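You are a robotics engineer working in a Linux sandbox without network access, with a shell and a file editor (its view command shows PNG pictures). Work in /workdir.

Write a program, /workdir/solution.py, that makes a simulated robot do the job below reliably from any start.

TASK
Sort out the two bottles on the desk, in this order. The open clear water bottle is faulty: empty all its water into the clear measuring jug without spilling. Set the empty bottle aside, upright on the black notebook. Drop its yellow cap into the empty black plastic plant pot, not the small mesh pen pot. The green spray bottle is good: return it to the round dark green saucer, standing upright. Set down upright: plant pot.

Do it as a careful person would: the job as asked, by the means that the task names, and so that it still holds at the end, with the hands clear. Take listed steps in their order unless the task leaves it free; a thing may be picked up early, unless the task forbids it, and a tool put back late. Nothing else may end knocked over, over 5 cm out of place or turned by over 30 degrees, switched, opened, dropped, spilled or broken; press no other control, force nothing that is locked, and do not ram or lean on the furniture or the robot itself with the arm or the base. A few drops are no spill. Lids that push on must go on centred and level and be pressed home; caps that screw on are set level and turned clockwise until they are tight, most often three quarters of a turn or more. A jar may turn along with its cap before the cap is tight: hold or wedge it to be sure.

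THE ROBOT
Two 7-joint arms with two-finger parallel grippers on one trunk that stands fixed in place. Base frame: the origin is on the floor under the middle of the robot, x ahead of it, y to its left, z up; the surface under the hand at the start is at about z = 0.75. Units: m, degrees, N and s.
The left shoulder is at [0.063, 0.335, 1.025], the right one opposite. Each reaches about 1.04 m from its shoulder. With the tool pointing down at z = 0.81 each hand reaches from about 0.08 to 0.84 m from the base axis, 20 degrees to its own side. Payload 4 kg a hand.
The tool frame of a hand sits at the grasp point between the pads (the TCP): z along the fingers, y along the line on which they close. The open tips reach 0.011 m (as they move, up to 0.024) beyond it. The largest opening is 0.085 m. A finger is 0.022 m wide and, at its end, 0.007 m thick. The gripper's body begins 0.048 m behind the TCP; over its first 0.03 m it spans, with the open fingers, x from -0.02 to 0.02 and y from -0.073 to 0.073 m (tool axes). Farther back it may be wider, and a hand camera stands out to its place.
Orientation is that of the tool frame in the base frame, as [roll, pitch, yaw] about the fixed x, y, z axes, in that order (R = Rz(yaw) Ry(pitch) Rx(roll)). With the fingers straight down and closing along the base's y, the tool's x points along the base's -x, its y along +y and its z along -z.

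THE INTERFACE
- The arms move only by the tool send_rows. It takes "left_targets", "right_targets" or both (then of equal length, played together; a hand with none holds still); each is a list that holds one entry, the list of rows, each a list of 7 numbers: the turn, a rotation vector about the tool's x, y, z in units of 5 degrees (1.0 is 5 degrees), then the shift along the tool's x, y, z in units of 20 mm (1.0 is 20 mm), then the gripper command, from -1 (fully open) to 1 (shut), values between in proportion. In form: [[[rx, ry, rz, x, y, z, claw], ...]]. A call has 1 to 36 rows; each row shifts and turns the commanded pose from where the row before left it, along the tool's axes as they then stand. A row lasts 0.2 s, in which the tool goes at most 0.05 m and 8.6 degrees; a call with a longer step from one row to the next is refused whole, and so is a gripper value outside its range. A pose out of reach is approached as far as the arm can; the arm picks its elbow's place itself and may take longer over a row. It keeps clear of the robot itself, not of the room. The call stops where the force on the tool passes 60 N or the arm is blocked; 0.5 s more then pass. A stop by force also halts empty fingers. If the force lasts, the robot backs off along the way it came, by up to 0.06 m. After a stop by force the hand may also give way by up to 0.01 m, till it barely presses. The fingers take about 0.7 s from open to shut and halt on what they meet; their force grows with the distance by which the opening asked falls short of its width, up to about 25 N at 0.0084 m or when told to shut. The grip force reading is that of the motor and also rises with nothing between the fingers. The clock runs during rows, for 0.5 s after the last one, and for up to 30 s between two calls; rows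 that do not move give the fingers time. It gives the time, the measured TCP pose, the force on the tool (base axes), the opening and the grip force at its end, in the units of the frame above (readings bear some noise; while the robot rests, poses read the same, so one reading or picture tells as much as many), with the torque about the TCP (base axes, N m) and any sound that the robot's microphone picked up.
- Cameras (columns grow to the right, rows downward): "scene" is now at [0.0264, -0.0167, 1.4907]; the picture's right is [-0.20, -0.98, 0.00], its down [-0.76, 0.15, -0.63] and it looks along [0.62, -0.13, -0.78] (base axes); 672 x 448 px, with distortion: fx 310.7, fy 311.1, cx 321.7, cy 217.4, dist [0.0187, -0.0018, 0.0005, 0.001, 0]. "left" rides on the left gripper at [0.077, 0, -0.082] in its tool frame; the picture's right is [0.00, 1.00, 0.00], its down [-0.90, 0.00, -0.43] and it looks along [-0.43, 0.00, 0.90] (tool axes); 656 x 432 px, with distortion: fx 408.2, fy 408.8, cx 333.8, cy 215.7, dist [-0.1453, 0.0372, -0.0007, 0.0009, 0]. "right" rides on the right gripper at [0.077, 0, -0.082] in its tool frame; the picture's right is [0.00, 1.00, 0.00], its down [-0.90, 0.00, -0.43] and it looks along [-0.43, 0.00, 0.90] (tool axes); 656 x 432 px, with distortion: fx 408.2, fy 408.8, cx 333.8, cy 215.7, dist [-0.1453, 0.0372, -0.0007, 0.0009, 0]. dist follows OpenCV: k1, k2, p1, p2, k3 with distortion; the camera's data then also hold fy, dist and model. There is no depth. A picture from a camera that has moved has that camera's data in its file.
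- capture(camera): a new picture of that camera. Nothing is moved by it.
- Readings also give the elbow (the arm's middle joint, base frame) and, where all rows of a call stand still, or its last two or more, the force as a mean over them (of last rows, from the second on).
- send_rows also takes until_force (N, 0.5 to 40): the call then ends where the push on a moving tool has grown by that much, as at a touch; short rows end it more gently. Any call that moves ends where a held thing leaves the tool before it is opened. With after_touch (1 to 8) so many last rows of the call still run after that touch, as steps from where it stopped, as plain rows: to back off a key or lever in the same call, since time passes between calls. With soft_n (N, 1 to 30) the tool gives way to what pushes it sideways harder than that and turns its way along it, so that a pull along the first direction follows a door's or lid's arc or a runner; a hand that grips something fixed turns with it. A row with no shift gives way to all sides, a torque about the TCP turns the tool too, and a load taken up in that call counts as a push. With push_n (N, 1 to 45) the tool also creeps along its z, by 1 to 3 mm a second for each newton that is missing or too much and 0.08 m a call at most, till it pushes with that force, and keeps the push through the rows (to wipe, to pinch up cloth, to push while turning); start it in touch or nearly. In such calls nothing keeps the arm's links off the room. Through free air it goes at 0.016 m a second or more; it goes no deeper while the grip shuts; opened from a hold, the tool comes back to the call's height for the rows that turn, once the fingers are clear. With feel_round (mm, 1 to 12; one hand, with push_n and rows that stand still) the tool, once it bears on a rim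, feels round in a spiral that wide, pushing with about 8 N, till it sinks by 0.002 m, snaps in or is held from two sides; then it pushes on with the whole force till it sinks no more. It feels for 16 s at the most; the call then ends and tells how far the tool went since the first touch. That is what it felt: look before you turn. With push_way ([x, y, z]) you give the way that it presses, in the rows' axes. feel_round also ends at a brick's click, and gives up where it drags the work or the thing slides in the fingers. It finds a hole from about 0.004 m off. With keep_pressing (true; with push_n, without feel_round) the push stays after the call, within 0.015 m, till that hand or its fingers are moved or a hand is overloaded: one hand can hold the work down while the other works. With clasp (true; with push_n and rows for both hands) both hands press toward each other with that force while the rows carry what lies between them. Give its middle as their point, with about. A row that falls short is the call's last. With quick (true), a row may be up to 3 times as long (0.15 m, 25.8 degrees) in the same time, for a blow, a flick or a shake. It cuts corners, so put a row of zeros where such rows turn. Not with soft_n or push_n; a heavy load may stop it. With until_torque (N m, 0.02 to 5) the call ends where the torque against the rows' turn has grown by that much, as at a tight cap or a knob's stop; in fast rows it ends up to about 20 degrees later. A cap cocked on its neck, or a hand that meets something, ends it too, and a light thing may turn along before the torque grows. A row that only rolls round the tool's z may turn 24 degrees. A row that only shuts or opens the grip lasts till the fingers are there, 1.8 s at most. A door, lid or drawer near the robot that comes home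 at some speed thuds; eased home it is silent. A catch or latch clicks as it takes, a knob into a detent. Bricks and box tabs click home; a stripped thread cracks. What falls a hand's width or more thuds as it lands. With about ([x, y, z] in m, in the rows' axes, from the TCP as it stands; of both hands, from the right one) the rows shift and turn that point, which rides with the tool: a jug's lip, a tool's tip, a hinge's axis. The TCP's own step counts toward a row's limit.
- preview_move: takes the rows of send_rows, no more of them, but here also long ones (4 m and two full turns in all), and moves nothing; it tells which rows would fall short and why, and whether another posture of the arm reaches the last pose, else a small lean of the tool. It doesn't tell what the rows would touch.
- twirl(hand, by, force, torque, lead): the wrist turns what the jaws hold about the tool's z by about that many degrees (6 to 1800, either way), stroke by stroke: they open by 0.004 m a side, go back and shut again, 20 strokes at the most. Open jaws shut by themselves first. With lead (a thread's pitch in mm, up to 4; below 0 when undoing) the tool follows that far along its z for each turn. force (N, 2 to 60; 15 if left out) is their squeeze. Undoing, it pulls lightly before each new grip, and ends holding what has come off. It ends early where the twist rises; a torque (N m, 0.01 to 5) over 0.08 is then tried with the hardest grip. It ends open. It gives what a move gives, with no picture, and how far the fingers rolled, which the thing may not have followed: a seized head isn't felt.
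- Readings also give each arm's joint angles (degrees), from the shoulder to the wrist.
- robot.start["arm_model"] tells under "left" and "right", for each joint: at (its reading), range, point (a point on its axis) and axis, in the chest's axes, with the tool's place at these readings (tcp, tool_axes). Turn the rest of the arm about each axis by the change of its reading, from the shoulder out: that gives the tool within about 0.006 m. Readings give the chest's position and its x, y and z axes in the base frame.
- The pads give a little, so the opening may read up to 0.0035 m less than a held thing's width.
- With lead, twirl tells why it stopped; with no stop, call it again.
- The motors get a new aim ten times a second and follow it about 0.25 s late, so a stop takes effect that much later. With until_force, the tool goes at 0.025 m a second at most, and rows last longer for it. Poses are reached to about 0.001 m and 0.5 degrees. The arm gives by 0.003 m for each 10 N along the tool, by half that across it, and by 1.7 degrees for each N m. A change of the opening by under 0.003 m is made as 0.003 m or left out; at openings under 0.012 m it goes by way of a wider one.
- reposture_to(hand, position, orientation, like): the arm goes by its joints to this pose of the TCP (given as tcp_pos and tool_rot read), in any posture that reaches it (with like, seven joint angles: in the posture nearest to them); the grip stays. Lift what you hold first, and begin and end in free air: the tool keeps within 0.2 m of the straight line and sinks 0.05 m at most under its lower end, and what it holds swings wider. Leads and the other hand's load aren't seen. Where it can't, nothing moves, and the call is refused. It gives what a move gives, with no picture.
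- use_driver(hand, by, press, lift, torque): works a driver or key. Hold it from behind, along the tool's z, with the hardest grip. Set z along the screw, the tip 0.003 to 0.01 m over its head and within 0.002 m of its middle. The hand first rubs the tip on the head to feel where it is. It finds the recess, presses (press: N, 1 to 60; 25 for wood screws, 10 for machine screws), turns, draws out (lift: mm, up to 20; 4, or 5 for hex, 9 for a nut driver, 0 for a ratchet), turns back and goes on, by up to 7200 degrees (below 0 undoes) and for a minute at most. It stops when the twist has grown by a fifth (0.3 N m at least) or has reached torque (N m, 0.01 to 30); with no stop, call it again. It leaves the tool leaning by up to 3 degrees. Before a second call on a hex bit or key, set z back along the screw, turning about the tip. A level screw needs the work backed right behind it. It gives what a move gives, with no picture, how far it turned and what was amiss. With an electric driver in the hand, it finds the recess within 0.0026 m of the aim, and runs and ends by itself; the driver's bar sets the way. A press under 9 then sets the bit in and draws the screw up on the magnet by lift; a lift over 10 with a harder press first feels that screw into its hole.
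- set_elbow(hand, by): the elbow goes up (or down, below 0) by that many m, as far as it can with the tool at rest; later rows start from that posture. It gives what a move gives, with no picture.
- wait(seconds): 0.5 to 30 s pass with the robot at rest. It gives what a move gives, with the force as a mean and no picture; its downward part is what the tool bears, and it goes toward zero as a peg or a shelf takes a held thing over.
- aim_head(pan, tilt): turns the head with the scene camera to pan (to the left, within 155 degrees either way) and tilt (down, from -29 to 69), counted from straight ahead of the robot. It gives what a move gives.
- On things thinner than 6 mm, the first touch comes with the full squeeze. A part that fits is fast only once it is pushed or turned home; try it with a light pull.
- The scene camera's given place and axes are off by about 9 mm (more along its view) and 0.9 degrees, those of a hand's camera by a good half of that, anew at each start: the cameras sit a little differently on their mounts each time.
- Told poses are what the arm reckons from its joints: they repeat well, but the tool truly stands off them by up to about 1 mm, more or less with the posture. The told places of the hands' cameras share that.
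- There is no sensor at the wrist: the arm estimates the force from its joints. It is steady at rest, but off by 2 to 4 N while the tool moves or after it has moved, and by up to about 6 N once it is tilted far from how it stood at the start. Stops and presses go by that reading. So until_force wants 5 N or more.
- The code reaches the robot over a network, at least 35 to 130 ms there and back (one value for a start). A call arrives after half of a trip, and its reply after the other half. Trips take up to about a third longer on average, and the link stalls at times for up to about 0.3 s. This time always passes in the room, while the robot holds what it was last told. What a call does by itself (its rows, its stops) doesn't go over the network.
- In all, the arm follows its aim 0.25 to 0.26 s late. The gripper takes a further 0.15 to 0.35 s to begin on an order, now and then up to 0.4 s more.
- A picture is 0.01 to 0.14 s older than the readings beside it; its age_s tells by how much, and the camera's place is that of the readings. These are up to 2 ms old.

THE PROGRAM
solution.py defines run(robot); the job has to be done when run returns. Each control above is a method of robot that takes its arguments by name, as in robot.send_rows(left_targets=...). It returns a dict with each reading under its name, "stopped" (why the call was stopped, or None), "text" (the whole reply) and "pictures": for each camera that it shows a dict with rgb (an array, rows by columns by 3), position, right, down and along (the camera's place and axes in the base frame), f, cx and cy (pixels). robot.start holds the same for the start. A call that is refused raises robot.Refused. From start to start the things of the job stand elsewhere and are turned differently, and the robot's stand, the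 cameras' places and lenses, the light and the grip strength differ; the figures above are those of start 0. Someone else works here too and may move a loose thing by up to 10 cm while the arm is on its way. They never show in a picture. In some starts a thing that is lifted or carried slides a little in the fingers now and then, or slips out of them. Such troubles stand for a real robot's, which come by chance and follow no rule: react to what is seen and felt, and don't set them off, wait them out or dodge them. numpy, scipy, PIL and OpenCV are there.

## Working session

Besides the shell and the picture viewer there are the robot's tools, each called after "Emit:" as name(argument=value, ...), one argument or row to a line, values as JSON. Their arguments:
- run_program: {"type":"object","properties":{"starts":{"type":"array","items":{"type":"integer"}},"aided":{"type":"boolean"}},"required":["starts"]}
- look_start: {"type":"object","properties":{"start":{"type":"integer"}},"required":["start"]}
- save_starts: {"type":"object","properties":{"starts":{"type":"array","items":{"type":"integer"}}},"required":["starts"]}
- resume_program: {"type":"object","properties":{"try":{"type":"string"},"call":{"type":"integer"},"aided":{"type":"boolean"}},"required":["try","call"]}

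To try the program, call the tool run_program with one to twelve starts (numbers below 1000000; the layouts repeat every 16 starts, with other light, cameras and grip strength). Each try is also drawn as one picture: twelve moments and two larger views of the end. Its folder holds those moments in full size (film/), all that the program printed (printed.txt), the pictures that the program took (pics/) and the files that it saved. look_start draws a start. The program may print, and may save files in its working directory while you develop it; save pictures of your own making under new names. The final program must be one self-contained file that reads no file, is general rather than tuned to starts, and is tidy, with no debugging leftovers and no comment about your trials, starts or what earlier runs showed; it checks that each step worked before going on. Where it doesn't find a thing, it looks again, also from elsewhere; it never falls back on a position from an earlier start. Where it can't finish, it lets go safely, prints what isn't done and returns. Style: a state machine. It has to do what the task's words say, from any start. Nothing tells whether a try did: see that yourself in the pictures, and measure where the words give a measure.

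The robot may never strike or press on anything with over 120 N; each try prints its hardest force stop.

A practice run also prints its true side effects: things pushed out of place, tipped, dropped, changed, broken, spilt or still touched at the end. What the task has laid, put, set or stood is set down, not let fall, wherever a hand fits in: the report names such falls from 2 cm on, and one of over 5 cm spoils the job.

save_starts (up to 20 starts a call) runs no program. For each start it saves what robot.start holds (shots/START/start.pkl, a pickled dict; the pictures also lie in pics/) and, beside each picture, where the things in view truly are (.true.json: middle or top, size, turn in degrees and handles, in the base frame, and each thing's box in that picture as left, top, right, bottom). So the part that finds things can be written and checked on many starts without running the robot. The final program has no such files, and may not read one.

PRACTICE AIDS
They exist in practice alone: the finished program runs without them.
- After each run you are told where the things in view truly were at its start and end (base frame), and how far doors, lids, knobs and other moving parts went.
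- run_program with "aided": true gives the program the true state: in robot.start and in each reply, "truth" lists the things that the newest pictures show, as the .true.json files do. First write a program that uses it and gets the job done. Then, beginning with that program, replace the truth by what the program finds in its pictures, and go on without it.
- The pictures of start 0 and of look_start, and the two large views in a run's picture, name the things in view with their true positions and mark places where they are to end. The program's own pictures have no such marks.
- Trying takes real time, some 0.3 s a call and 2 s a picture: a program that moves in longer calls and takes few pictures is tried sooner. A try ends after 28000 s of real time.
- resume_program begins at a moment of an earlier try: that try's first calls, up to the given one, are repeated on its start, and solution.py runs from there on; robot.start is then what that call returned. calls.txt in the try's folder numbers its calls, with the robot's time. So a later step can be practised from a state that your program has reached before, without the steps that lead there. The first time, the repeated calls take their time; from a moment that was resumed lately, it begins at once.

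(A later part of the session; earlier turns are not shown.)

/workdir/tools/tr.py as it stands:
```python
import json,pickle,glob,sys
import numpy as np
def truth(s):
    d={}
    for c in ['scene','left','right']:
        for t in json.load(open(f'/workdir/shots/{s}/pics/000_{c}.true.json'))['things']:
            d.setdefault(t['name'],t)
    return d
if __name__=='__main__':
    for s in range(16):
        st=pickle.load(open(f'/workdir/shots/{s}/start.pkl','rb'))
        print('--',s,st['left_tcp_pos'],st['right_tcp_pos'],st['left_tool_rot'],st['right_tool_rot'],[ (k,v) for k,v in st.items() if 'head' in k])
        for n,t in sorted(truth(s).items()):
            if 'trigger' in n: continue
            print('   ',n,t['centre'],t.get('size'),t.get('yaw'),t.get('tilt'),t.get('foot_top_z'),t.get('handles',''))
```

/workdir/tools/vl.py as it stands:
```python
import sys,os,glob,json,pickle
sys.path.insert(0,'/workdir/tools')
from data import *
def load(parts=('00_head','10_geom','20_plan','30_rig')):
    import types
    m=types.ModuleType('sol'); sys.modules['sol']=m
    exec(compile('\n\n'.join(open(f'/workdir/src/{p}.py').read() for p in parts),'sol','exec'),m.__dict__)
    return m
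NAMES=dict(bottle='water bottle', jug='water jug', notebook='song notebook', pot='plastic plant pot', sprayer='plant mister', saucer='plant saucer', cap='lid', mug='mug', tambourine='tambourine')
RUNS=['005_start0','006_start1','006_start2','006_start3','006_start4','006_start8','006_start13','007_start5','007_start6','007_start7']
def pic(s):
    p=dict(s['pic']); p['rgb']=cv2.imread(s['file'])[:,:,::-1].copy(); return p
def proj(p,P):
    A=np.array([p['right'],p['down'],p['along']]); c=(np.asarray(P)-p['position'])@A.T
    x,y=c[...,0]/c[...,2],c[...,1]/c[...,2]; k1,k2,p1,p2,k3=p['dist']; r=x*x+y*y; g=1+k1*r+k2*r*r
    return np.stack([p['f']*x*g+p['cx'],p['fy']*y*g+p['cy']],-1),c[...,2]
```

```bash
cd /workdir; cat src/40_vision.py
```

```text
# ---------------------------------------------------------------- how things look

def lathe(*profile, sides=16):
    """The corners of a round body from its rings: height and radius, or half widths along x and y."""
    circle = heading(np.arange(sides) * 360 / sides)
    return np.vstack([circle * (ring[1], ring[-1], 0) + ring[0] * UP for ring in profile])


def block(xs, ys, zs):
    return np.array(list(product(xs, ys, zs)), float)


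@dataclass
class Part:
    """A convex piece of a thing, and the tones in one of which it stands out, each with a telling contrast."""
    tones: dict
    corners: np.ndarray
    weight: float = 1.0
    solid: float = 0.5          # its filling's share of the score; the rest is its outline's
    line: bool = False          # its outline is a thin line instead of a step
    screens: bool = False       # it may hide the thing's other parts


@dataclass
class Look:
    """A thing's parts, the bulkiest first, and the score from which it counts as seen."""
    parts: list
    enough: float
    yaws: tuple = (0,)
    lies: tuple = ()            # how it may lie once fallen over: the height of its axis, tilt and roll
    bulk: int = 1               # so many of its parts look much the same at any yaw


LOOKS = {
    "pot": Look([Part({"black": 0.5}, lathe((0, 0.048), (POT_HEIGHT, POT_RADIUS)))], 0.55),
    "notebook": Look([Part({"grey": 0.5}, block((-1, 1), (-1, 1), (0, 1)) * (*NOTEBOOK_HALF, NOTEBOOK_HEIGHT))],
                     0.5, range(0, 180, 15)),
    "saucer": Look([Part({"moss": 0.5}, lathe((0, 0.085), (SAUCER_HEIGHT, SAUCER_RADIUS), sides=24))], 0.55),
    "mug": Look([Part({"blue": 0.5}, lathe((0, 0.038), (0.085, 0.039)))], 0.5),
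    "tambourine": Look([Part({"white": 0.5}, lathe((0.045, 0.098), (0.048, 0.098), sides=24))], 0.65),
    "sprayer": Look([Part({"green": 0.5}, lathe((0, 0.036, 0.022), (0.015, 0.04, 0.025), (0.08, 0.04, 0.025),
                                                (0.135, 0.015))),
                     Part({"white": 0.5}, np.vstack([block((-0.045, 0.02), (-0.012, 0.012), (0.224,)),
                                                     block((-0.045, 0.039), (-0.012, 0.012), (0.197,))]), screens=True),
                     Part({"orange": 0.5}, lathe((0.162, 0.0155), (0.181, 0.0155), sides=12), 0.4),
                     Part({"orange": 0.5}, block((-0.059, -0.046), (-0.008, 0.008), (0.203, 0.219)), 0.5),
                     Part({"orange": 0.5}, block((-0.044, -0.034), (-0.006, 0.006), (0.16, 0.192)), 0.3)],
                    0.45, range(0, 360, 20), ((0.027, 93, 90), (0.027, 93, -90), (0.043, 85, 180))),
    "bottle": Look([Part({"cool": 0.1, "label": 0.35}, lathe((0.06, 0.0325), (0.113, 0.0325)), 1.0, 0.3),
                    Part({"verdure": 0.08, "yellow": 0.25}, lathe((0.195, 0.016), (0.2, 0.016)), 1.3, 0.1),
                    Part({"verdure": 0.03}, lathe((0.112, 0.0325), sides=24), 0.45, 0, line=True),
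                    Part({"verdure": 0.03}, lathe((0.061, 0.0325), sides=24), 0.25, 0, line=True)],
                   0.6, lies=((BOTTLE_RADIUS, 90, 0),)),
    "jug": Look([Part({"glass": 0.14, "verdure": 0.02}, lathe((0, 0.049), (JUG_HEIGHT, JUG_RADIUS), sides=24), 1, 0.1),
                 Part({"glass": 0.16}, lathe((0.003, 0.049), sides=24), 0.8, 0.1),
                 Part({"glass": 0.05}, lathe((JUG_HEIGHT, JUG_RADIUS), sides=24), 1.0, 0, line=True),
                 Part({"glass": 0.14, "verdure": 0.02}, block((0.092, 0.1), (-0.008, 0.008), (0.035, 0.118)), 0.7, 0.3),
                 Part({"glass": 0.14}, block((0.06, 0.096), (-0.008, 0.008), (0.124, 0.133)), 0.4, 0.3)],
                0.5, range(0, 360, 12), bulk=3),
    "memory stick": Look([Part({"yellow": 0.5}, block((-0.02, 0.02), (-0.0095, 0.0095), (0, 0.008)))],
                         0.8, range(0, 180, 20)),
    "cap": Look([Part({"yellow": 0.5}, lathe((0, CAP_RADIUS), (CAP_HEIGHT, CAP_RADIUS - 0.001)))],
                0.62, lies=((CAP_RADIUS, 90, 0),)),
}
TAKEN_RADII = {"pot": 0.065, "mug": 0.055, "tambourine": 0.115, "sprayer": 0.04, "bottle": 0.045, "jug": 0.06}
BALL = lathe((-0.9, 0.45), (0, 1.05), (0.9, 0.45), sides=6)


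def hand_bodies(gap):
    """The gripper as convex bodies in the tool frame: the fingers, then the wrist and the camera."""
    tip, half = fingertip(gap), gap / 2
    pad = block((-0.011, 0.011), (half, half + 0.008), (tip - 0.0375, tip))
    finger = np.vstack([block((-0.008, 0.008), (half, half + 0.014), (tip - 0.012,)),
                        block((-0.018, 0.018), (half - 0.004, half + 0.028), (tip - 0.062,)),
                        block((-0.018, 0.018), (0.005, 0.05 + gap / 6), (-0.08,))])
    return [pad, pad * (1, -1, 1), finger, finger * (1, -1, 1),
            lathe((-0.055, 0.02, 0.04), (-0.1, 0.045), (-0.25, 0.045), sides=8),
            block((0.04, 0.1), (-0.03, 0.03), (-0.17, -0.085))]


def robot_bodies(rig, camera):
    """What of the robot may stand in that camera's way."""
    bodies = []
    for side in OTHER:
        position, axes = rig.pose(side)
        bodies += [position + body @ axes.T for body in hand_bodies(rig.gap(side))[:4 if side == camera else None]]
        if side != camera:
            joints = rig.arms[side].forward(rig.joints(side)[None])[2][0]
            ends = [*joints[1::2], position - 0.2 * axes[:, 2]]
            bodies += [np.vstack([start + 0.05 * BALL, end + 0.05 * BALL]) for start, end in zip(ends, ends[1:])]
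    return bodies


# ---------------------------------------------------------------- seeing

COARSE, FINE = 0.008, 0.002     # how far off an outline may be at the start and the end of a search


def ramp(value, zero, one):
    return np.clip((value - zero) / (one - zero), 0, 1)


def desk_grid(step, area):
    x, y = np.meshgrid(*(np.arange(low, high, step) for low, high in area.T))
    return np.column_stack([x.ravel(), y.ravel(), np.full(x.size, DESK)])


class View:
    """A picture split into tones, with its camera and with what stands in its way."""

    DIRECTIONS = heading(np.arange(24) * 15.0 + 4)[:, :2]
    SPOTS = 40

    def __init__(self, picture, robot=()):
        self.position = np.array(picture["position"], float)
        self.axes = np.array([picture["right"], picture["down"], picture["along"]], float).T
        self.focal = np.array([picture["f"], picture.get("fy", picture["f"])])
        self.centre = np.array([picture["cx"], picture["cy"]])
        self.lens = picture.get("dist", [0.0] * 5)
        self.robot = list(robot)
        self.cover = np.empty(picture["rgb"].shape[:2], np.float32)     # the depth of what is in the way
        self.hide([])
        self.tones = self._tones(picture["rgb"])

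    def remounted(self, error):
        """The view with its camera shifted and turned, both in its own axes."""
        view = copy(self)
        view.position = self.position + self.axes @ error[:3]
        view.axes = self.axes @ Rotation.from_rotvec(error[3:], degrees=True).as_matrix()
        return view

    def project(self, points):
        """The pixels and depths of points."""
        local = (points - self.position) @ self.axes
        depth = np.maximum(local[..., 2], 1e-3)
        x, y = local[..., 0] / depth, local[..., 1] / depth
        k1, k2, p1, p2, k3 = self.lens
        square = np.minimum(x * x + y * y, 2.0)
        swell = 1 + square * (k1 + square * (k2 + square * k3)) + 2 * (p1 * y + p2 * x)
        return np.stack([x * swell + p2 * square, y * swell + p1 * square], axis=-1) * self.focal + self.centre, depth

    def _tones(self, rgb):
        """How much each pixel is of each tone, judged against the desk's wood."""
        red, green, blue = cv2.split(np.log(cv2.GaussianBlur(rgb.astype(np.float32), (0, 0), 0.7) + 4))
        red, blue = red - green, blue - green
        warmth = 0.57 * (red - 0.08) - 0.82 * (blue + 0.19)         # from neutral toward wood
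        verdure = -0.82 * (red - 0.08) - 0.57 * (blue + 0.19)       # from both toward green
        pixels = self.project(desk_grid(0.01, DESK_AREA + [[0.08, 0.1], [-0.1, 0]]))[0]
        wood = np.hstack([self._sample(channel, pixels[:, None]) for channel in (warmth, verdure, green)])
        wood = wood[(np.abs(wood - (0.33, 0, 4.45)) < (0.23, 0.12, 0.6)).all(axis=1)]
        wood = (np.median(wood, axis=0) if len(wood) > 20 else np.array([0.3, 0.0, 4.48])).tolist()
        light, verdure = green - wood[2], verdure - wood[1]
        pale = ramp(cv2.GaussianBlur(warmth, (0, 0), 0.8), wood[0], -0.03)
        limits = {"yellow": [ramp(0.4 * light - blue, 0.65, 1.0), ramp(light, -0.5, -0.2),
                             ramp(red, 0.5, 0.38), ramp(red, -0.15, 0)],
                  "orange": [ramp(blue, -0.75, -1.15), ramp(red, 0.33, 0.48)],
                  "green": [ramp(red, 0.0, -0.3), ramp(blue, -0.2, -0.4), ramp(light, -1.0, -0.7)],
                  "white": [ramp(light, 0.15, 0.45), ramp(blue, -0.52, -0.36)],
                  "label": [ramp(light + 0.6 * pale, 0.15, 0.85), ramp(pale, 0.0, 0.4)],
                  "blue": [ramp(blue, 0.0, 0.25), ramp(red, -0.1, -0.3)],
                  "black": [ramp(light, -0.35, -0.8), ramp(warmth - wood[0], 0.12, -0.05), ramp(verdure, 0.28, 0.18)],
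                  "moss": [ramp(verdure, 0.07, 0.2), ramp(light, 0.25, 0), ramp(red, -0.5, -0.3), ramp(blue, 0, -0.1)],
                  "grey": [ramp(pale, 0.25, 0.75), ramp(light, 0.6, 0.35), ramp(light, -1.1, -0.8),
                           ramp(np.abs(verdure), 0.2, 0.1)]}
        tones = {name: np.min(each, axis=0) for name, each in limits.items()}
        tones["label"] = np.maximum(tones["label"], 0.6 * tones["green"])
        tones["bare"] = 1 - pale
        tones["cool"] = -red
        tones["verdure"] = cv2.GaussianBlur(verdure, (0, 0), 0.7)
        tones["glass"] = cv2.GaussianBlur(0.25 * light - 3 * warmth, (0, 0), 0.6)
        tones["metal"] = light - 1.5 * warmth
        return tones

    @staticmethod
    def _sample(image, pixels, smoothing=cv2.INTER_LINEAR):
        """The image's values at the pixels, and zero outside it."""
        grid = np.clip(pixels, -9, 9999).astype(np.float32).reshape(len(pixels), -1, 2)
        return cv2.remap(image, grid, None, smoothing, borderMode=cv2.BORDER_CONSTANT).reshape(pixels.shape[:-1])

    def tone_at(self, tone, points):
        return self._sample(self.tones[tone], self.project(points)[0][:, None])[:, 0]

    def hide(self, bodies):
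        """Marks as hidden just what lies behind the robot or these convex bodies."""
        self.cover = np.full_like(self.cover, np.inf)
        for pixels, depth in sorted(map(self.project, self.robot + bodies), key=lambda body: -body[1].mean()):
            if (depth > 0.02).sum() > 2:
                hull = cv2.convexHull(pixels[depth > 0.02].astype(np.int32))
                cv2.fillConvexPoly(self.cover, hull, float(depth.mean()))

    def _outline(self, pixels):
        """Evenly spaced spots on the hull of each set of pixels, and the outward normals there."""
        corners = np.take_along_axis(pixels, (pixels @ self.DIRECTIONS.T).argmax(axis=1)[..., None], axis=1)
        edges = np.roll(corners, -1, axis=1) - corners
        lengths = np.linalg.norm(edges, axis=2) + 1e-9
        ends = np.cumsum(lengths, axis=1)
        marks = ends[:, -1:] * (np.arange(self.SPOTS) + 0.5) / self.SPOTS
        pick = np.arange(len(pixels))[:, None], (ends[:, None] < marks[..., None]).sum(axis=2)
        along = edges[pick] / lengths[pick][..., None]
        return corners[pick] + along * (marks - ends[pick] + lengths[pick])[..., None], along[..., ::-1] * (1, -1)

    def _match(self, part, pixels, depths, screens, slack):
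        """For each pose of a part, how well the picture bears it out and how much of it is in sight."""
        depth = depths.mean(axis=1, keepdims=True)
        spots, normals = self._outline(pixels)
        spokes = spots - spots.mean(axis=1, keepdims=True)
        step = normals * np.maximum(1.8, slack * self.focal[0] / depth)[..., None]
        within = spots - spokes * np.resize((0.15, 0.55, 0.3, 0.8), self.SPOTS)[:, None]
        places = np.stack([spots, spots - step, spots + step, within, spots + 0.2 * spokes + 2 * step], axis=1)
        seen = (self._sample(self.cover, places[:, 2:4], cv2.INTER_NEAREST) > depth[..., None]).all(axis=1)
        seen &= depths.min(axis=1, keepdims=True) > 0.02
        for screen, screen_depths in screens:
            inside = (spots @ self.DIRECTIONS.T < (screen @ self.DIRECTIONS.T).max(axis=1, keepdims=True)).all(axis=2)
            seen &= ~(inside & (screen_depths.mean(axis=1, keepdims=True) < depth))
        evidence = []
        for tone, contrast in part.tones.items():
            on, inner, outer, filling, halo = np.moveaxis(self._sample(self.tones[tone], places), 1, 0) / contrast
            changes = np.array([on - (inner + outer) / 2 if part.line else inner - outer, (filling - halo) / 2])
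            changes = np.clip(changes, -1, 1) * np.interp(np.abs(changes), (4, 8), (1, 0.2))    # glaring ones are alien
            evidence.append((1 - part.solid, part.solid) @ (changes * seen).mean(axis=2))
        return np.max(evidence, axis=0), seen.mean(axis=1)

    def match(self, parts, feet, axes, slack):
        """The same for a whole thing, by its parts' weights."""
        shapes = [self.project(feet[:, None] + part.corners @ np.swapaxes(axes, 1, 2)) for part in parts]
        results = [self._match(part, *shape, [screen for other, screen in zip(parts, shapes)
                                              if other.screens and other is not part], slack)
                   for part, shape in zip(parts, shapes)]
        return np.average(results, axis=0, weights=[part.weight for part in parts])


def likeness(parts, views, feet, axes, slack):
    """How well the views show a thing at each pose, about 1 at best; glimpses and far views count for less."""
    evidence, seen = np.stack([view.match(parts, feet, axes, slack) for view in views], axis=1)
    nearness = np.array([1 / (0.05 + ((feet - view.position) ** 2).sum(axis=1)) for view in views])
    mean = (nearness * evidence).sum(axis=0) / ((nearness * seen).sum(axis=0) + 0.4)
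    return mean * 1.35 * seen.sum(axis=0) / (seen.sum(axis=0) + 0.3)


def climb(rate, guesses, spread, rounds=12, brood=192):
    """The best-rated parameters near the guesses: ever fewer of them breed ever closer variations."""
    random = np.random.default_rng(0)
    scores = rate(guesses, COARSE)
    for number in range(rounds):
        best = np.argsort(-scores)[:max(1, 32 >> number // 2)]
        changes = random.normal(size=(len(best), brood // len(best), len(spread))) * spread * 0.8 ** number
        young = np.concatenate([guesses[best, None], guesses[best, None] + changes], axis=1)
        rated = rate(young.reshape(-1, len(spread)), max(FINE, COARSE * 0.8 ** number)).reshape(young.shape[:2])
        guesses, scores = young[np.arange(len(best)), rated.argmax(axis=1)], rated.max(axis=1)
    return guesses[scores.argmax()], float(scores.max())


def fit(look, views, area, support, lie=None, leanings=()):
    """The pose in the area at which the views show a thing best, and its score.

    Leanings are discs (centre, radius) with what it adds to the score, or takes from it, to be there.
    A guess is the middle of the bulkiest part over its support, and yaw, tilt and roll.
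    """
    middle = look.parts[0].corners[:, 2].mean()
    height, tilt, roll = lie or (middle, 0, 0)

    def poses(guesses):
        axes = Rotation.from_euler("ZYZ", guesses[:, 3:], degrees=True).as_matrix()
        return guesses[:, :3] + support(guesses[:, :3])[:, None] * UP - middle * axes[:, :, 2], axes

    def rate(guesses, slack, parts=look.parts):
        score = likeness(parts, views, *poses(guesses), slack)
        for centre, radius, bonus in leanings:
            score += bonus * (np.linalg.norm(guesses[:, :2] - centre[:2], axis=1) < radius)
        return score - 0.02 * (np.abs(guesses[:, 2] - height) / 0.01 + np.abs(guesses[:, 4] - tilt) / 6)

    guesses = desk_grid(0.012, area)[:, :2]
    guesses = np.hstack([guesses, np.tile((height, 0, tilt, roll), (len(guesses), 1))])
    yaws = range(0, 360, 15) if lie else look.yaws
    if len(yaws) > 1:
        best = guesses[np.argsort(-rate(guesses, COARSE, look.parts[:look.bulk]))[:50]]
        guesses = np.vstack([best + (0, 0, 0, yaw, 0, 0) for yaw in yaws])
    spread = (0.005, 0.005, 0.003, 5, 2, 6) if lie else (0.005, 0.005, 0, 10, 0, 0)
    guess, score = climb(rate, guesses, np.array(spread), rounds=14 if lie else 12)
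    return Thing(*(each[0] for each in poses(guess[None]))), score


def around(point, reach):
    return np.array([point[:2] - reach, point[:2] + reach])


def level(height):
    """A support that is the same everywhere."""
    return lambda points: np.full(len(points), height)


CAMERAS = ("scene", "left", "right")
MOUNT_ERRORS = np.array([[0.007] * 3 + [0.7] * 3, [0.004] * 3 + [0.4] * 3, [0.004] * 3 + [0.4] * 3])


class Eyes:
    """Takes pictures and keeps track of where the things are."""

    def __init__(self, rig):
        self.rig = rig
        self.things = {}
        self.hunch = None           # the likeliest place of the last thing that was not found
        self.mounts = None          # how each camera truly sits
        self.latest = []            # views from all cameras
        self.first_views = [self._as_told(camera, rig.robot.start["pictures"][camera]) for camera in CAMERAS]

    def _as_told(self, camera, picture):
        pads = [] if camera == "scene" else self._pads(View(picture), self.rig.pose(camera), self.rig.gap(camera))
        return camera, View(picture, robot_bodies(self.rig, camera)), pads

    @staticmethod
    def _pads(view, pose, gap):
        """Where the light edges of a hand's open pads are, and where its own camera shows them."""
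        position, axes = pose
        edge = block((0.011,), (gap / 2 + 0.0003, gap / 2 + 0.006), (-0.0265, 0.011))
        parts = [Part({"metal": 0.4}, edge * (1, sign, 1), solid=0) for sign in (1, -1)]

        def rate(shifts, slack):
            return likeness(parts, [view], position + shifts, np.tile(axes, (len(shifts), 1, 1)), slack / 5)

        shift, score = climb(rate, np.random.default_rng(0).normal(0, 0.0045, (1500, 3)), np.full(3, 0.0012), rounds=14)
        points = [position + axes @ part.corners.mean(axis=0) for part in parts]
        return [(point, view.project(point + shift)[0]) for point in points if score > 0.7]

    def _gauge(self, told):
        """Measures how the cameras sit, by the pads and by plain things that several pictures show."""
        sightings = [(camera, view, -1, *pad) for camera, view, pads in told for pad in pads]
        landmarks = [LOOKS[name] for name in ("pot", "notebook", "saucer", "mug", "tambourine", "sprayer")]
        for number, look in enumerate(landmarks):
            rough, middle = fit(look, [told[0][1]], DESK_AREA, level(DESK))[0], look.parts[0].corners[:, 2].mean()
            for camera, view, _ in told:
                thing, _ = fit(look, [view], around(rough.foot, 0.04), level(DESK))
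                evidence, seen = view.match(look.parts, thing.foot[None], thing.axes[None], FINE)[:, 0]
                if seen > 0.7 and evidence > 0.58 * seen:
                    sightings.append((camera, view, number, rough.at(middle), view.project(thing.at(middle))[0]))

        def mounts(unknowns):
            return dict(zip(CAMERAS, unknowns[:18].reshape(3, 6) * MOUNT_ERRORS))

        def misfit(unknowns):
            errors, shifts = mounts(unknowns), np.pad(0.05 * unknowns[18:].reshape(-1, 2), (0, 1))
            misses = [(view.remounted(errors[camera]).project(point + shifts[number])[0] - pixel) / 1.2
                      for camera, view, number, point, pixel in sightings]
            return np.concatenate([unknowns, *misses])

        self.mounts = mounts(least_squares(misfit, np.zeros(18 + 2 * len(landmarks)), loss="soft_l1").x)

    def view(self, camera):
        return View(self.rig.picture(camera), robot_bodies(self.rig, camera)).remounted(self.mounts[camera])

    def all_views(self):
        """A view from each camera; the first time, the cameras are gauged as well."""
        if self.mounts:
            self.latest = [self.view(camera) for camera in CAMERAS]
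        else:
            told = [self._as_told(camera, self.rig.picture(camera)) for camera in CAMERAS]
            self._gauge(told + self.first_views)
            self.latest = [view.remounted(self.mounts[camera]) for camera, view, _ in told]
        return self.latest

    def clutter(self, grasp):
        """The share of the desk under a grasp's open fingers that no view shows to be bare."""
        position, axes = grasp.poses[-1]
        across = grasp.hold.opening / 2 + np.array([0, 0.008, 0.016, 0.028])
        spots = at_height(position, DESK) + block((-0.014, 0, 0.014), (*across, *-across), (0,)) @ axes.T * (1, 1, 0)
        return 1 - float(np.max([view.tone_at("bare", spots) for view in self.latest], axis=0).mean())

    def support(self, points):
        """The level of what lies under each point."""
        levels = np.full(len(points), DESK)
        if "notebook" in self.things:
            local = (points - self.things["notebook"].foot) @ self.things["notebook"].axes
            levels[(np.abs(local[:, :2]) < NOTEBOOK_HALF).all(axis=1)] += NOTEBOOK_HEIGHT
        if "saucer" in self.things:
            levels[np.linalg.norm((points - self.things["saucer"].foot)[:, :2], axis=1) < SAUCER_RADIUS] += SAUCER_FLOOR
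        return levels

    def _taken_places(self, name):
        """Where a thing is not likely to be, since another is there; the memory stick is as yellow as the cap."""
        radii = {**TAKEN_RADII, "memory stick": 0.05} if name == "cap" else TAKEN_RADII
        guests = ("bottle", "sprayer") if name in ("notebook", "saucer") else ()
        return [(thing.at(0.06), radii[other], -0.5) for other, thing in self.things.items()
                if other in radii and other not in (name, *guests) and thing.foot[2] < CLUTTER_TOP]

    def _hide_others(self, views, *names):
        bodies = [thing.foot + part.corners @ thing.axes.T for name, thing in self.things.items()
                  if name in ("pot", "mug", "sprayer", "bottle") and name not in names for part in LOOKS[name].parts]
        for view in views:
            view.hide(bodies)

    def find(self, name, views, reach=None):
        """Looks for a thing within reach of its last place, or anywhere, and notes where it is."""
        look, last = LOOKS[name], self.things.get(name)
        middle = last and last.at(look.parts[0].corners[:, 2].mean())
        area = around(middle, reach) if reach else ROLLING_AREA if name == "cap" else DESK_AREA
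        support = self.support if name in ("bottle", "cap", "sprayer") else level(DESK)
        leanings = self._taken_places(name) + ([(middle, 0.02, 0.12)] if last else [])
        self._hide_others(views, name)
        thing, score = fit(look, views, area, support, leanings=leanings)
        if score < look.enough + 0.15 or last and not last.upright:
            fallen = [fit(look, views, area, level(DESK), lie, leanings) for lie in look.lies]
            thing, score = max([(thing, score + 0.05), *fallen], key=lambda each: each[1])
            score -= 0.05
        if score < look.enough:
            self.hunch = thing.at(0.03)
            return None
        self.things[name] = thing
        return thing

    def has_moved(self, name, views):
        """Whether the views clearly show a standing thing away from its place."""
        look, last = LOOKS[name], self.things[name]
        self._hide_others(views, name)
        thing, score = fit(look, views, around(last.foot, MOVED), level(last.foot[2]),
                           leanings=[*self._taken_places(name), (last.foot, 0.025, 0.25)])
        return score > look.enough and apart(thing.foot, last.foot) > 0.03

    def cap_in_pot(self, view):
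        """Whether a yellow patch shows on the pot's black floor, however the cap has come to lie."""
        foot = self.things["pot"].foot
        floor = desk_grid(0.002, around(foot, POT_RADIUS))
        floor = floor[np.linalg.norm(floor - foot, axis=1) < 0.05] + CAP_HEIGHT * UP
        return (view.tone_at("yellow", floor) > 0.15).mean() > 0.01 and view.tone_at("black", floor).mean() > 0.3

    def water_came(self, before, after):
        """Whether the jug's floor, unlike the desk round it, has changed between two like views."""
        foot = self.things["jug"].at(0.01)
        floor, desk = (foot + lathe(*((0, radius) for radius in radii), sides=36)
                       for radii in ((0.015, 0.025, 0.035, 0.045), (0.08, 0.09, 0.1)))
        floor, desk = (after.tone_at("glass", points) - before.tone_at("glass", points) for points in (floor, desk))
        return np.abs(floor - np.median(desk)).mean() > 0.09

    def as_held(self, hold, pose, views):
        """The hold after any slide or pivot between the pads that the views show."""
        position, axes = pose

        def holds(guesses):
            pivot = Rotation.from_rotvec(guesses[:, 2:] * (0, 1, 0), degrees=True).as_matrix()
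            return pivot @ hold.foot + guesses[:, :2] @ np.eye(3)[::2], pivot @ hold.axes

        def rate(guesses, slack):
            feet, turned = holds(guesses)
            return (likeness(LOOKS[hold.name].parts, views, position + feet @ axes.T, axes @ turned, slack)
                    - np.abs(guesses) @ (1.5, 1.5, 0.003))

        self._hide_others(views, hold.name)
        unchanged = climb(rate, np.zeros((1, 3)), np.array([0.001, 0.001, 0.5]), rounds=8)[1]
        guesses = block(np.linspace(-0.03, 0.03, 13), np.linspace(-0.03, 0.03, 13), np.linspace(-30, 30, 13))
        guess, score = climb(rate, guesses, np.array([0.003, 0.003, 2]))
        if score < max(0.5, unchanged + 0.15):
            return hold
        foot, turned = (each[0] for each in holds(guess[None]))
        return replace(hold, foot=foot, axes=turned)
```

```bash
cd /workdir; cat src/dev_log.py src/dev_trouble.py; grep -E "CHANGE lid|find cap|plan|take_cap|not done|Not" runs/021_start12/log.txt | tail -40; cat runs/021_start12/printed.txt | tail
```

```text
# ---- development hooks
import pickle as _pickle, time as _time
_LOG = open('log.txt', 'w')
_SHOTS = []
_NAMES = dict(bottle='water bottle', jug='water jug', notebook='song notebook', pot='plastic plant pot', sprayer='plant mister', saucer='plant saucer', cap='lid', mug='mug', tambourine='tambourine', **{'memory stick': 'x'})
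_STATE = ['start']; _JOB = [None]; _SCORES = []
_print = print
def _log(*a): _print(*a, file=_LOG, flush=True)
def print(*a):
    _log('!!', *a); _print(*a)
class _Spy:
    def __init__(self, robot):
        self._r = robot; self.start = robot.start; self.Refused = robot.Refused; self.last = robot.start; self.n = 0; self.truth = {t['name']: t for t in robot.start.get('truth', [])}
    def __getattr__(self, name):
        def call(**a):
            self.n += 1
            try:
                r = getattr(self._r, name)(**a)
            except self._r.Refused as e:
                _log('#', self.n, name, 'REFUSED', e); raise
            for t in (r.get('truth', []) or []) if name == 'capture' else []:
                o = self.truth.get(t['name'])
                if o and 'key' not in t['name'] and 'trigger' not in t['name'] and (np.abs(np.subtract(o['centre'], t['centre'])).max() > 0.0025 or o.get('tilt') != t.get('tilt')):
                    rel = ''
                    for h, hold in _JOB[0].holds.items():
                        if hold and _NAMES[hold.name] == t['name']:
                            p, R = _JOB[0].rig.pose(h); rel = 'inhand %s tilt %.0f' % ((1000 * (R.T @ (t['centre'] - p) - hold.foot - t['size'][2] / 2 * hold.axes[:, 2] + 0.0095 * (hold.name == 'sprayer') * hold.axes[:, 0])).round(0), angle_between(R @ hold.axes[:, 2], UP))
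                    _log('  CHANGE', t['name'], o['centre'], '->', t['centre'], 'tilt', t.get('tilt'), 'yaw', t.get('yaw'), rel)
                self.truth[t['name']] = t
            if name == 'capture':
                c = a['camera']
                _SHOTS.append(dict(n=self.n, camera=c, truth=r.get('truth'), state=_STATE[0], holds={k: v and (v.name, v.foot, v.axes, v.gap) for k, v in _JOB[0].holds.items()},
                                   things={k: (v.foot, v.axes) for k, v in _JOB[0].things.items()},
                                   pic={k: v for k, v in r['pictures'][c].items() if k != 'rgb'},
                                   readings={k: v for k, v in self.last.items() if k not in ('pictures', 'truth', 'text')}))
                _pickle.dump(dict(start={k: v for k, v in self.start.items() if k != 'pictures'}, shots=_SHOTS), open('shots.pkl', 'wb'))
                _log('#', self.n, 'capture', c, 'shot', len(_SHOTS) - 1)
            elif 't' in r:
                self.last = r
                h = a.get('hand') or ('left' if 'left_targets' in a else 'right')
                known = ('left_', 'right_', 'chest', 'head pan', 'truth', 'pictures', 'text', 'stopped')
                extra = {k: v for k, v in r.items() if k != 't' and not k.startswith(known) and 'allow a turn' not in k}
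                _log('#', self.n, name, h, len(a[h + '_targets'][0]) if name == 'send_rows' else '', 't', r['t'], r[h + '_tcp_pos'], np.round(r[h + '_joint angles']).astype(int),
                      'gap', r[h + '_finger_gap'], r[h + '_gripper_force'], 'F', r[h + '_ft_force'], (r['stopped'] or '')[:150], extra or '')
            return r
        return call
_climb = climb
def climb(*a, **k):
    r = _climb(*a, **k); _SCORES.append(r); return r
def _hook(obj, name, after):
    f = getattr(obj, name)
    def g(*a, **k):
        _SCORES.clear(); r = f(*a, **k); after(r, *a); return r
    setattr(obj, name, g)
def run(robot):
    np.set_printoptions(precision=3, suppress=True, linewidth=200)
    spy = _Spy(robot); job = _JOB[0] = Job(spy); t0 = _time.time()
    for name in [n for n in dir(Job) if n.startswith(('survey', 'take_', 'pour', 'stand_', 'drop_', 'recover', 'give_up', 'shift_'))]:
        def wrap(f, name=name):
            def g(*a, **k):
                _STATE[0] = name; _log('== state', name, round(_time.time() - t0)); return f(*a, **k)
            return g
        setattr(job, name, wrap(getattr(job, name)))
    def found(f, name, views, *a):
        t, e = spy.truth.get(_NAMES[name]), ''
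        if f is not None:
            e = '%s yaw %d%s' % (f.foot, bearing(f.axes[:, 0]), '' if f.upright else ' FALLEN %d' % bearing(f.axes[:, 2]))
            if t:
                c = f.at(t['size'][2] / 2) - {'jug': -0.0165, 'sprayer': 0.0095, 'mug': -0.019}.get(name, 0) * (heading(t['yaw']) if f.upright else f.axes[:, 0])
                e += ' err %s' % (1000 * (c - t['centre'])).round(0)
                if name in ('jug', 'sprayer'): e += ' dyaw %d' % ((bearing(f.axes[:, 0]) - t['yaw'] + 180) % 360 - 180)
        _log('  find', name, len(views), '/'.join('%.2f' % s for _, s in _SCORES), e or 'NONE')
    _hook(job.eyes, 'find', found)
    _hook(job.eyes, 'as_held', lambda r, hold, *a: _log('  as_held', hold.name, _SCORES, 'CHANGED' if r is not hold else ''))
    _hook(job.eyes, 'has_moved', lambda r, name, *a: _log('  has_moved', name, '%.2f' % _SCORES[-1][1], (1000 * (_SCORES[-1][0][:2] - job.things[name].foot[:2])).round(0), 'MOVED' if r else ''))
    _hook(job.eyes, 'water_came', lambda r, *a: _log('  water_came', r))
    _hook(job.eyes, 'cap_in_pot', lambda r, *a: _log('  cap_in_pot', r, _SCORES))
    _hook(job, 'plan_take', lambda p, *a: _log('  plan', [w.label for w, _ in p.story[0]], 'ease %.2f' % p.ease[0]))
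    _hook(job, 'plan_stand', lambda p, *a: _log('  plan_stand', [w.label for w, _ in p.story[0]], 'ease %.2f' % p.ease[0]))
    job.run()
    _log('real', round(_time.time() - t0), 'mounts', job.eyes.mounts)
# ---- development: make the program's own hand let go, or mislead its belief, to test the recovery
_FIRED = set(); _DROPS = ('stand_sprayer',) + ('stand_bottle',) * ('bottle' in _MODE)
_plain_getattr = _Spy.__getattr__
def _troubled(self, name):
    call = _plain_getattr(self, name)
    if name != 'send_rows' or 'drop' not in _MODE: return call
    def f(**a):
        st = _STATE[0]; key = 'left_targets' if 'left_targets' in a else 'right_targets'; rows = a[key][0]
        rng = np.random.default_rng(int(abs(self.start['left_tcp_pos'][0]) * 1e4))
        if st in _DROPS and st not in _FIRED and len(rows) > 3:
            _FIRED.add(st)
            k = int(rng.integers(1, max(2, min(len(rows) - 3, 14 if st == 'stand_bottle' else 6))))
            new = [list(r) for r in rows[:k]]
            if st == 'stand_sprayer':
                d = rng.normal(size=2); d *= 1.4 / np.linalg.norm(d)
                new += [[*d.tolist(), 0, 0, 0, 0, 1.0]] * 4
            new += [[*r[:6], -1.0] for r in rows[k:k + 3]] + [[0, 0, 0, 0, 0, 0, -1.0]] * 5
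            call(**{key: [new]})
            r = dict(call(**{key: [[[0, 0, 0, 0, 0, 0, 1.0]]]})); r['stopped'] = 'TEST DROP'
            return r
        return call(**a)
    return f
_Spy.__getattr__ = _troubled
_survey = Job.survey
def _misled(self):
    nxt = _survey(self)
    if 'shift' in _MODE:
        rng = np.random.default_rng(int(abs(self.rig.robot.start['left_tcp_pos'][0]) * 1e4) + len(_FIRED) + 17 * len(self.done))
        names = [n for n in {'take_bottle': ('bottle', 'jug', 'notebook'), 'take_cap': ('cap', 'pot'), 'take_sprayer': ('sprayer', 'saucer')}.get(nxt, ()) if n not in _FIRED and n in self.things]
        if names and nxt not in _FIRED:
            n = names[rng.integers(len(names))]; _FIRED.update((n, nxt))
            d = rng.uniform(0.05, 0.1) * heading(rng.uniform(0, 360))
            self.things[n] = Thing(self.things[n].foot + d, self.things[n].axes); _log('!! TEST SHIFT', n, d)
    return nxt
Job.survey = _misled
if 'resume' in _MODE:
    _job_init = Job.__init__
    def _resumed(self, robot):
        first = _pickle.load(open('/workdir/shots/0/start.pkl', 'rb'))
        start = dict(robot.start); start.setdefault('arm_model', first['arm_model']); start.setdefault('chest position', first['chest position'])
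        start['pictures'] = {c: robot._r.capture(camera=c)['pictures'][c] for c in CAMERAS}
        robot.start = start
        _job_init(self, robot); self.done = {'pour', 'bottle', 'cap'}
    Job.__init__ = _resumed
if 'only' in _MODE:
    TRIES = 3
    _job_init2 = Job.__init__
    def _only(self, robot):
        _job_init2(self, robot); self.done = {'pour', 'bottle', 'cap'}
    Job.__init__ = _only
    _stands = Job.stands_on_goal
    Job.stands_on_goal = lambda self, name: name == 'bottle' or _stands(self, name)

if 'capfall' in _MODE:
    _job_init3 = Job.__init__
    def _caponly(self, robot):
        _job_init3(self, robot); self.done = {'pour', 'bottle', 'sprayer'}
    Job.__init__ = _caponly
    Job.stands_on_goal = lambda self, name: True
    _FALLS = []
    def _falling(self, name):
        call = _plain_getattr(self, name)
        if name != 'send_rows': return call
        def f(**a):
            rows = a.get('left_targets', [[]])[0]
            if _JOB[0].holds['left'] and len(rows) > 3 and len(_FALLS) < 3:
                rng = np.random.default_rng(int(abs(self.start['left_tcp_pos'][0]) * 1e4) + len(_FALLS))
                if _STATE[0] == 'drop_cap' or rng.random() < 0.6:
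                    _FALLS.append(1)
                    k = int(rng.integers(6, 12)) if _STATE[0] == 'take_cap' else int(rng.integers(1, 3))
                    d = rng.normal(size=2); d *= rng.uniform(0.3, 1.6) / np.linalg.norm(d)
                    call(left_targets=[[list(r) for r in rows[:k]] + [[*d.tolist(), 0, 0, 0, 0, 1.0]] * 6 + [[0, 0, 0, 0, 0, 0, -0.3]] * 6])
                    r = dict(call(left_targets=[[[0, 0, 0, 0, 0, 0, 1.0]]])); r['stopped'] = 'TEST DROP'
                    return r
            return call(**a)
        return f
    _Spy.__getattr__ = _falling
  find cap 3 0.97 [0.62  0.369 0.75 ] yaw -11 err [-0. -1.  0.]
== state take_cap 45
  plan [(165, 90), (165, 90), ((165, 90), 0), -180] ease 1.00
  find cap 1 1.09 [0.62  0.371 0.75 ] yaw 19 err [0. 1. 0.]
  find cap 1 1.13 [0.62  0.371 0.75 ] yaw -2 err [0. 1. 0.]
  CHANGE lid [0.62, 0.37, 0.756] -> [0.602, 0.416, 0.756] tilt 180 yaw 84.0 
  find cap 3 1.00/0.86 [0.602 0.414 0.75 ] yaw 15 err [-0. -2.  0.]
== state take_cap 139
  plan [(-90, 90), (-90, 90), ((-90, 90), 0), -120] ease 1.00
  find cap 1 1.06 [0.603 0.417 0.75 ] yaw 0 err [1. 1. 0.]
  find cap 1 1.10 [0.603 0.417 0.75 ] yaw -12 err [1. 1. 0.]
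  CHANGE lid [0.602, 0.416, 0.756] -> [0.544, 0.385, 0.756] tilt 180 yaw 79.0 
  find cap 3 0.95/0.73 [0.544 0.383 0.75 ] yaw 7 err [ 0. -2.  0.]
== state take_cap 218
  plan [(-75, 66), (-75, 66), ((-75, 66), 0), -120] ease 0.85
  find cap 1 1.08 [0.544 0.384 0.75 ] yaw -2 err [ 0. -1.  0.]
  find cap 1 1.11 [0.545 0.384 0.75 ] yaw -23 err [ 1. -1.  0.]
  CHANGE lid [0.544, 0.385, 0.756] -> [0.546, 0.334, 0.766] tilt 90 yaw 24.0 
  find cap 3 0.88 [0.549 0.326 0.75 ] yaw 0 err [  3.  -8. -10.]
== state take_cap 289
!! take_cap: there is no way to take the cap and go on
  find cap 3 1.02 [0.549 0.326 0.75 ] yaw -2 err [  3.  -8. -10.]
== state take_cap 312
!! take_cap: there is no way to take the cap and go on
  find cap 3 1.01 [0.549 0.326 0.75 ] yaw 8 err [  3.  -8. -10.]
== state take_cap 336
!! take_cap: there is no way to take the cap and go on
  find cap 3 1.01 [0.549 0.326 0.75 ] yaw 18 err [  3.  -8. -10.]
== state take_cap 361
!! take_cap: there is no way to take the cap and go on
  find cap 3 1.01 [0.549 0.326 0.75 ] yaw 2 err [  3.  -8. -10.]
== state take_cap 385
!! take_cap: there is no way to take the cap and go on
  find cap 3 1.01 [0.549 0.326 0.75 ] yaw 17 err [  3.  -8. -10.]
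== state take_cap 409
!! take_cap: there is no way to take the cap and go on
!! Not done: drop the cap into the plant pot.
drop_cap: the left hand was stopped: TEST DROP
drop_cap: the left hand was stopped: TEST DROP
drop_cap: the left hand was stopped: TEST DROP
take_cap: there is no way to take the cap and go on
take_cap: there is no way to take the cap and go on
take_cap: there is no way to take the cap and go on
take_cap: there is no way to take the cap and go on
take_cap: there is no way to take the cap and go on
take_cap: there is no way to take the cap and go on
Not done: drop the cap into the plant pot.
```

```bash
cd /workdir; ls runs/021_start12 runs/021_start12/pics | head -80; grep -E "find pot" runs/021_start12/log.txt | tail -2; cat tools/fake.py | head -150
```

```text
runs/021_start12:
calls.txt
film
film.png
log.txt
pics
printed.txt
shots.pkl
solution.py

runs/021_start12/pics:
000_left.json
000_left.png
000_right.json
000_right.png
000_scene.json
000_scene.png
007_scene.json
007_scene.png
008_left.json
008_left.png
009_right.json
009_right.png
013_left.json
013_left.png
017_scene.json
017_scene.png
018_left.json
018_left.png
019_right.json
019_right.png
021_scene.json
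021_scene.png
022_left.json
022_left.png
023_right.json
023_right.png
025_scene.json
025_scene.png
026_left.json
026_left.png
027_right.json
027_right.png
028_left.json
028_left.png
044_scene.json
044_scene.png
045_left.json
045_left.png
046_right.json
046_right.png
049_left.json
049_left.png
052_scene.json
052_scene.png
053_left.json
053_left.png
054_right.json
054_right.png
056_scene.json
056_scene.png
057_left.json
057_left.png
058_right.json
058_right.png
060_scene.json
060_scene.png
061_left.json
061_left.png
062_right.json
062_right.png
063_left.json
063_left.png
083_scene.json
083_scene.png
084_left.json
084_left.png
085_right.json
085_right.png
088_left.json
  find pot 3 1.14 [0.503 0.273 0.75 ] yaw -8 err [ 0. -0.  0.]
  find pot 3 1.14 [0.503 0.273 0.75 ] yaw 5 err [ 0. -0.  0.]
"""kinematic stand-in for the robot with true things, to debug planning offline.  fake.py MODE N..."""
import sys,pickle,os,time,glob; sys.path.insert(0,'/workdir/tools')
import numpy as np
from scipy.spatial.transform import Rotation as Rot
from tr import truth
import vl
m=vl.load([os.path.basename(f)[:-3] for f in sorted(glob.glob('/workdir/src/[0-9]*.py'))])
def world(n):
    T=truth(n); W={}
    for k,name in vl.NAMES.items():
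        t=T.get(name)
        if t: W[k]=m.Thing(np.array([*t['centre'][:2],.75])+{'jug':-0.0165,'sprayer':0.0095,'mug':-0.019}.get(k,0)*m.heading(t['yaw']),m.turn(m.UP,t['yaw']))
    W.setdefault('cap',m.Thing(np.array([.62,.42,.75])))
    W.setdefault('mug',m.Thing(W['notebook'].foot+[0,-.2,0]))
    return W
RAD=dict(bottle=.04,jug=.09,notebook=.11,pot=.07,sprayer=.05,saucer=.1,cap=.02,mug=.06,tambourine=.105)
class Fake:
    class Refused(Exception): pass
    def __init__(s,n,mode):
        s.rng=np.random.default_rng(n); n%=16
        s.start=pickle.load(open(f'/workdir/shots/{n}/start.pkl','rb')); s.W=world(n); s.mode=mode
        s.st={k:v for k,v in s.start.items() if k!='pictures'}; s.st['stopped']=None
        s.arm={h:m.ArmModel(s.start['arm_model'][h],np.array(s.start['chest position'])) for h in('left','right')}
        s.q={h:np.radians(s.start[h+'_joint angles']) for h in s.arm}; s.held={}; s.rows=0; s.log=[]; s.claw={h:-1 for h in s.arm}
        if mode=='move':
            for k in ('bottle','jug','notebook','pot','sprayer','saucer','cap'):
                if s.rng.random()<.4:
                    for _ in range(50):
                        f=s.W[k].foot+s.rng.uniform(.05,.1)*m.heading(s.rng.uniform(0,360))
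                        if .43+RAD[k]*.7<f[0]<.9-RAD[k]*.5 and all(m.apart(f,t.foot)>RAD[k]+RAD[j] for j,t in s.W.items() if j!=k): s.W[k].foot=f; break
    def pose(s,h):
        p,R,_,_=s.arm[h].forward(s.q[h][None]); return p[0],R[0]
    def out(s,stopped=None):
        for h in s.arm:
            p,R=s.pose(h); s.st[h+'_tcp_pos']=p.round(4).tolist(); s.st[h+'_tool_rot']=Rot.from_matrix(R).as_euler('xyz',degrees=True).tolist(); s.st[h+'_joint angles']=np.degrees(s.q[h]).tolist()
            if h in s.held: s.W[s.held[h].name]=s.held[h].thing((p,R))
        return dict(s.st,stopped=stopped)
    def send_rows(s,left_targets=None,right_targets=None,until_force=None,**k):
        h='left' if left_targets else 'right'; p,R=s.pose(h)
        for r in (left_targets or right_targets)[0]:
            assert np.linalg.norm(r[3:6])<=2.5 and np.linalg.norm(r[:3])<=1.72,r
            p=p+R@np.array(r[3:6])*0.02; R=R@Rot.from_rotvec(np.array(r[:3])*5,degrees=True).as_matrix()
            s.q[h]=s.arm[h].follow(s.q[h][None],p,R,4)[0][0]; s.st['t']+=0.2
            if r[6]!=s.claw[h]:
                s.claw[h]=r[6]; s.st[h+'_finger_gap']=0.0425*(1-r[6]); s.out()
                was=s.held.pop(h,None)
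                if r[6]==1:
                    for k in ('bottle','cap','sprayer'):
                        H=m.Hold.of(k,s.W[k],(p,R),dict(bottle=.0615,cap=.0315,sprayer=.024 if s.W[k].upright else .079)[k])
                        if np.linalg.norm(H.balls()[:,:3],axis=1).min()<.035: s.held[h]=H; s.st[h+'_finger_gap']=H.gap; s.rows=0
            if h in s.held:
                H=s.held[h]; t=H.thing((p,R)); s.rows+=1
                if until_force and t.foot[2]<s.eyes.support(t.foot[None])[0]: return s.out('touch')
                if s.mode==H.name and not until_force and ('pour' in s.job.done or H.name!='bottle'):
                  s.cnt=getattr(s,'cnt',0)+1; s.when=getattr(s,'when',s.rng.integers(3,14))
                  if s.cnt==s.when:
                    del s.held[h]; s.st[h+'_finger_gap']=0.
                    for _ in range(200):
                        yaw=s.rng.uniform(0,360); f=t.foot+s.rng.normal(size=3)*.05; f[2]=.75+(m.LOOKS[H.name].lies or [[0]])[0][0]
                        T=m.Thing(f,Rot.from_euler('ZYZ',[yaw,90,s.rng.choice([90,-90])],degrees=True).as_matrix() if H.name!='cap' else np.eye(3))
                        if all(.46<T.at(z)[0]<.88 and all(m.apart(T.at(z),o.foot)>.035+RAD[j] for j,o in s.W.items() if j not in (H.name,'saucer','notebook','cap')) for z in (0,.07,.14,.21)): break
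                    s.W[H.name]=T; s.log.append('drop %s yaw %d'%(f[:2].round(2),yaw)); return s.out('left the tool')
        return s.out()
    def reposture_to(s,hand,like,**k): s.st['t']+=2.5; s.q[hand]=np.radians(like); return s.out()
    def aim_head(s,**k): return s.out()
    def wait(s,**k): return s.out()
class Eyes(m.Eyes):
    def __init__(s,rig): s.rig=rig; s.things={}; s.hunch=np.array([.6,.3,.75]); rig.robot.eyes=s
    def view(s,c): return None
    def all_views(s): return [None]*3
    def find(s,name,views,reach=None):
        W=s.rig.robot.W
        if name not in W or name=='cap' and s.cap_in_pot(0): return None
        t=W[name]; s.things[name]=m.Thing(t.foot.copy(),t.axes.copy()); return s.things[name]
    def cap_in_pot(s,v): W=s.rig.robot.W; return m.apart(W['cap'].foot,W['pot'].foot)<.04
    def as_held(s,hold,pose,views): return hold
    def has_moved(s,n,v): return m.apart(s.things[n].foot,s.rig.robot.W[n].foot)>.03
    def water_came(s,a,b): return True
    def clutter(s,g): return 0.0
m.Eyes=Eyes
if __name__=='__main__':
    for n in map(int,sys.argv[2:]):
        F=Fake(n,sys.argv[1]); t0=time.time(); job=F.job=m.Job(F); m.print=lambda *a:F.log.append('!!'+' '.join(map(str,a)))
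        pt=job.plan_take
        def plan(name):
            p=pt(name); F.log.append('%s %s %.2f'%(name[:3],' '.join(str(w.label).replace(' ','') for w,_ in (p.story[0][0],p.story[0][3])),p.ease[0])); return p
        job.plan_take=plan; job.run()
        print(n,'t%d cpu%d'%(F.st['t'],time.time()-t0),' | '.join(F.log),flush=True)
```

```bash
cd /workdir; ls runs/021_start12/pics/*.png | tail -8; python3 - <<'E'
from PIL import Image
import glob
f=sorted(glob.glob('runs/021_start12/pics/*.png'))[-3:]
ims=[Image.open(x) for x in f]
W=sum(i.width for i in ims);o=Image.new('RGB',(W,448));x=0
for i in ims:o.paste(i,(x,0));x+=i.width
o.save('view/t12.png')
E
```

```text
runs/021_start12/pics/137_left.png
runs/021_start12/pics/138_right.png
runs/021_start12/pics/143_scene.png
runs/021_start12/pics/144_left.png
runs/021_start12/pics/145_right.png
runs/021_start12/pics/150_scene.png
runs/021_start12/pics/151_left.png
runs/021_start12/pics/152_right.png
```

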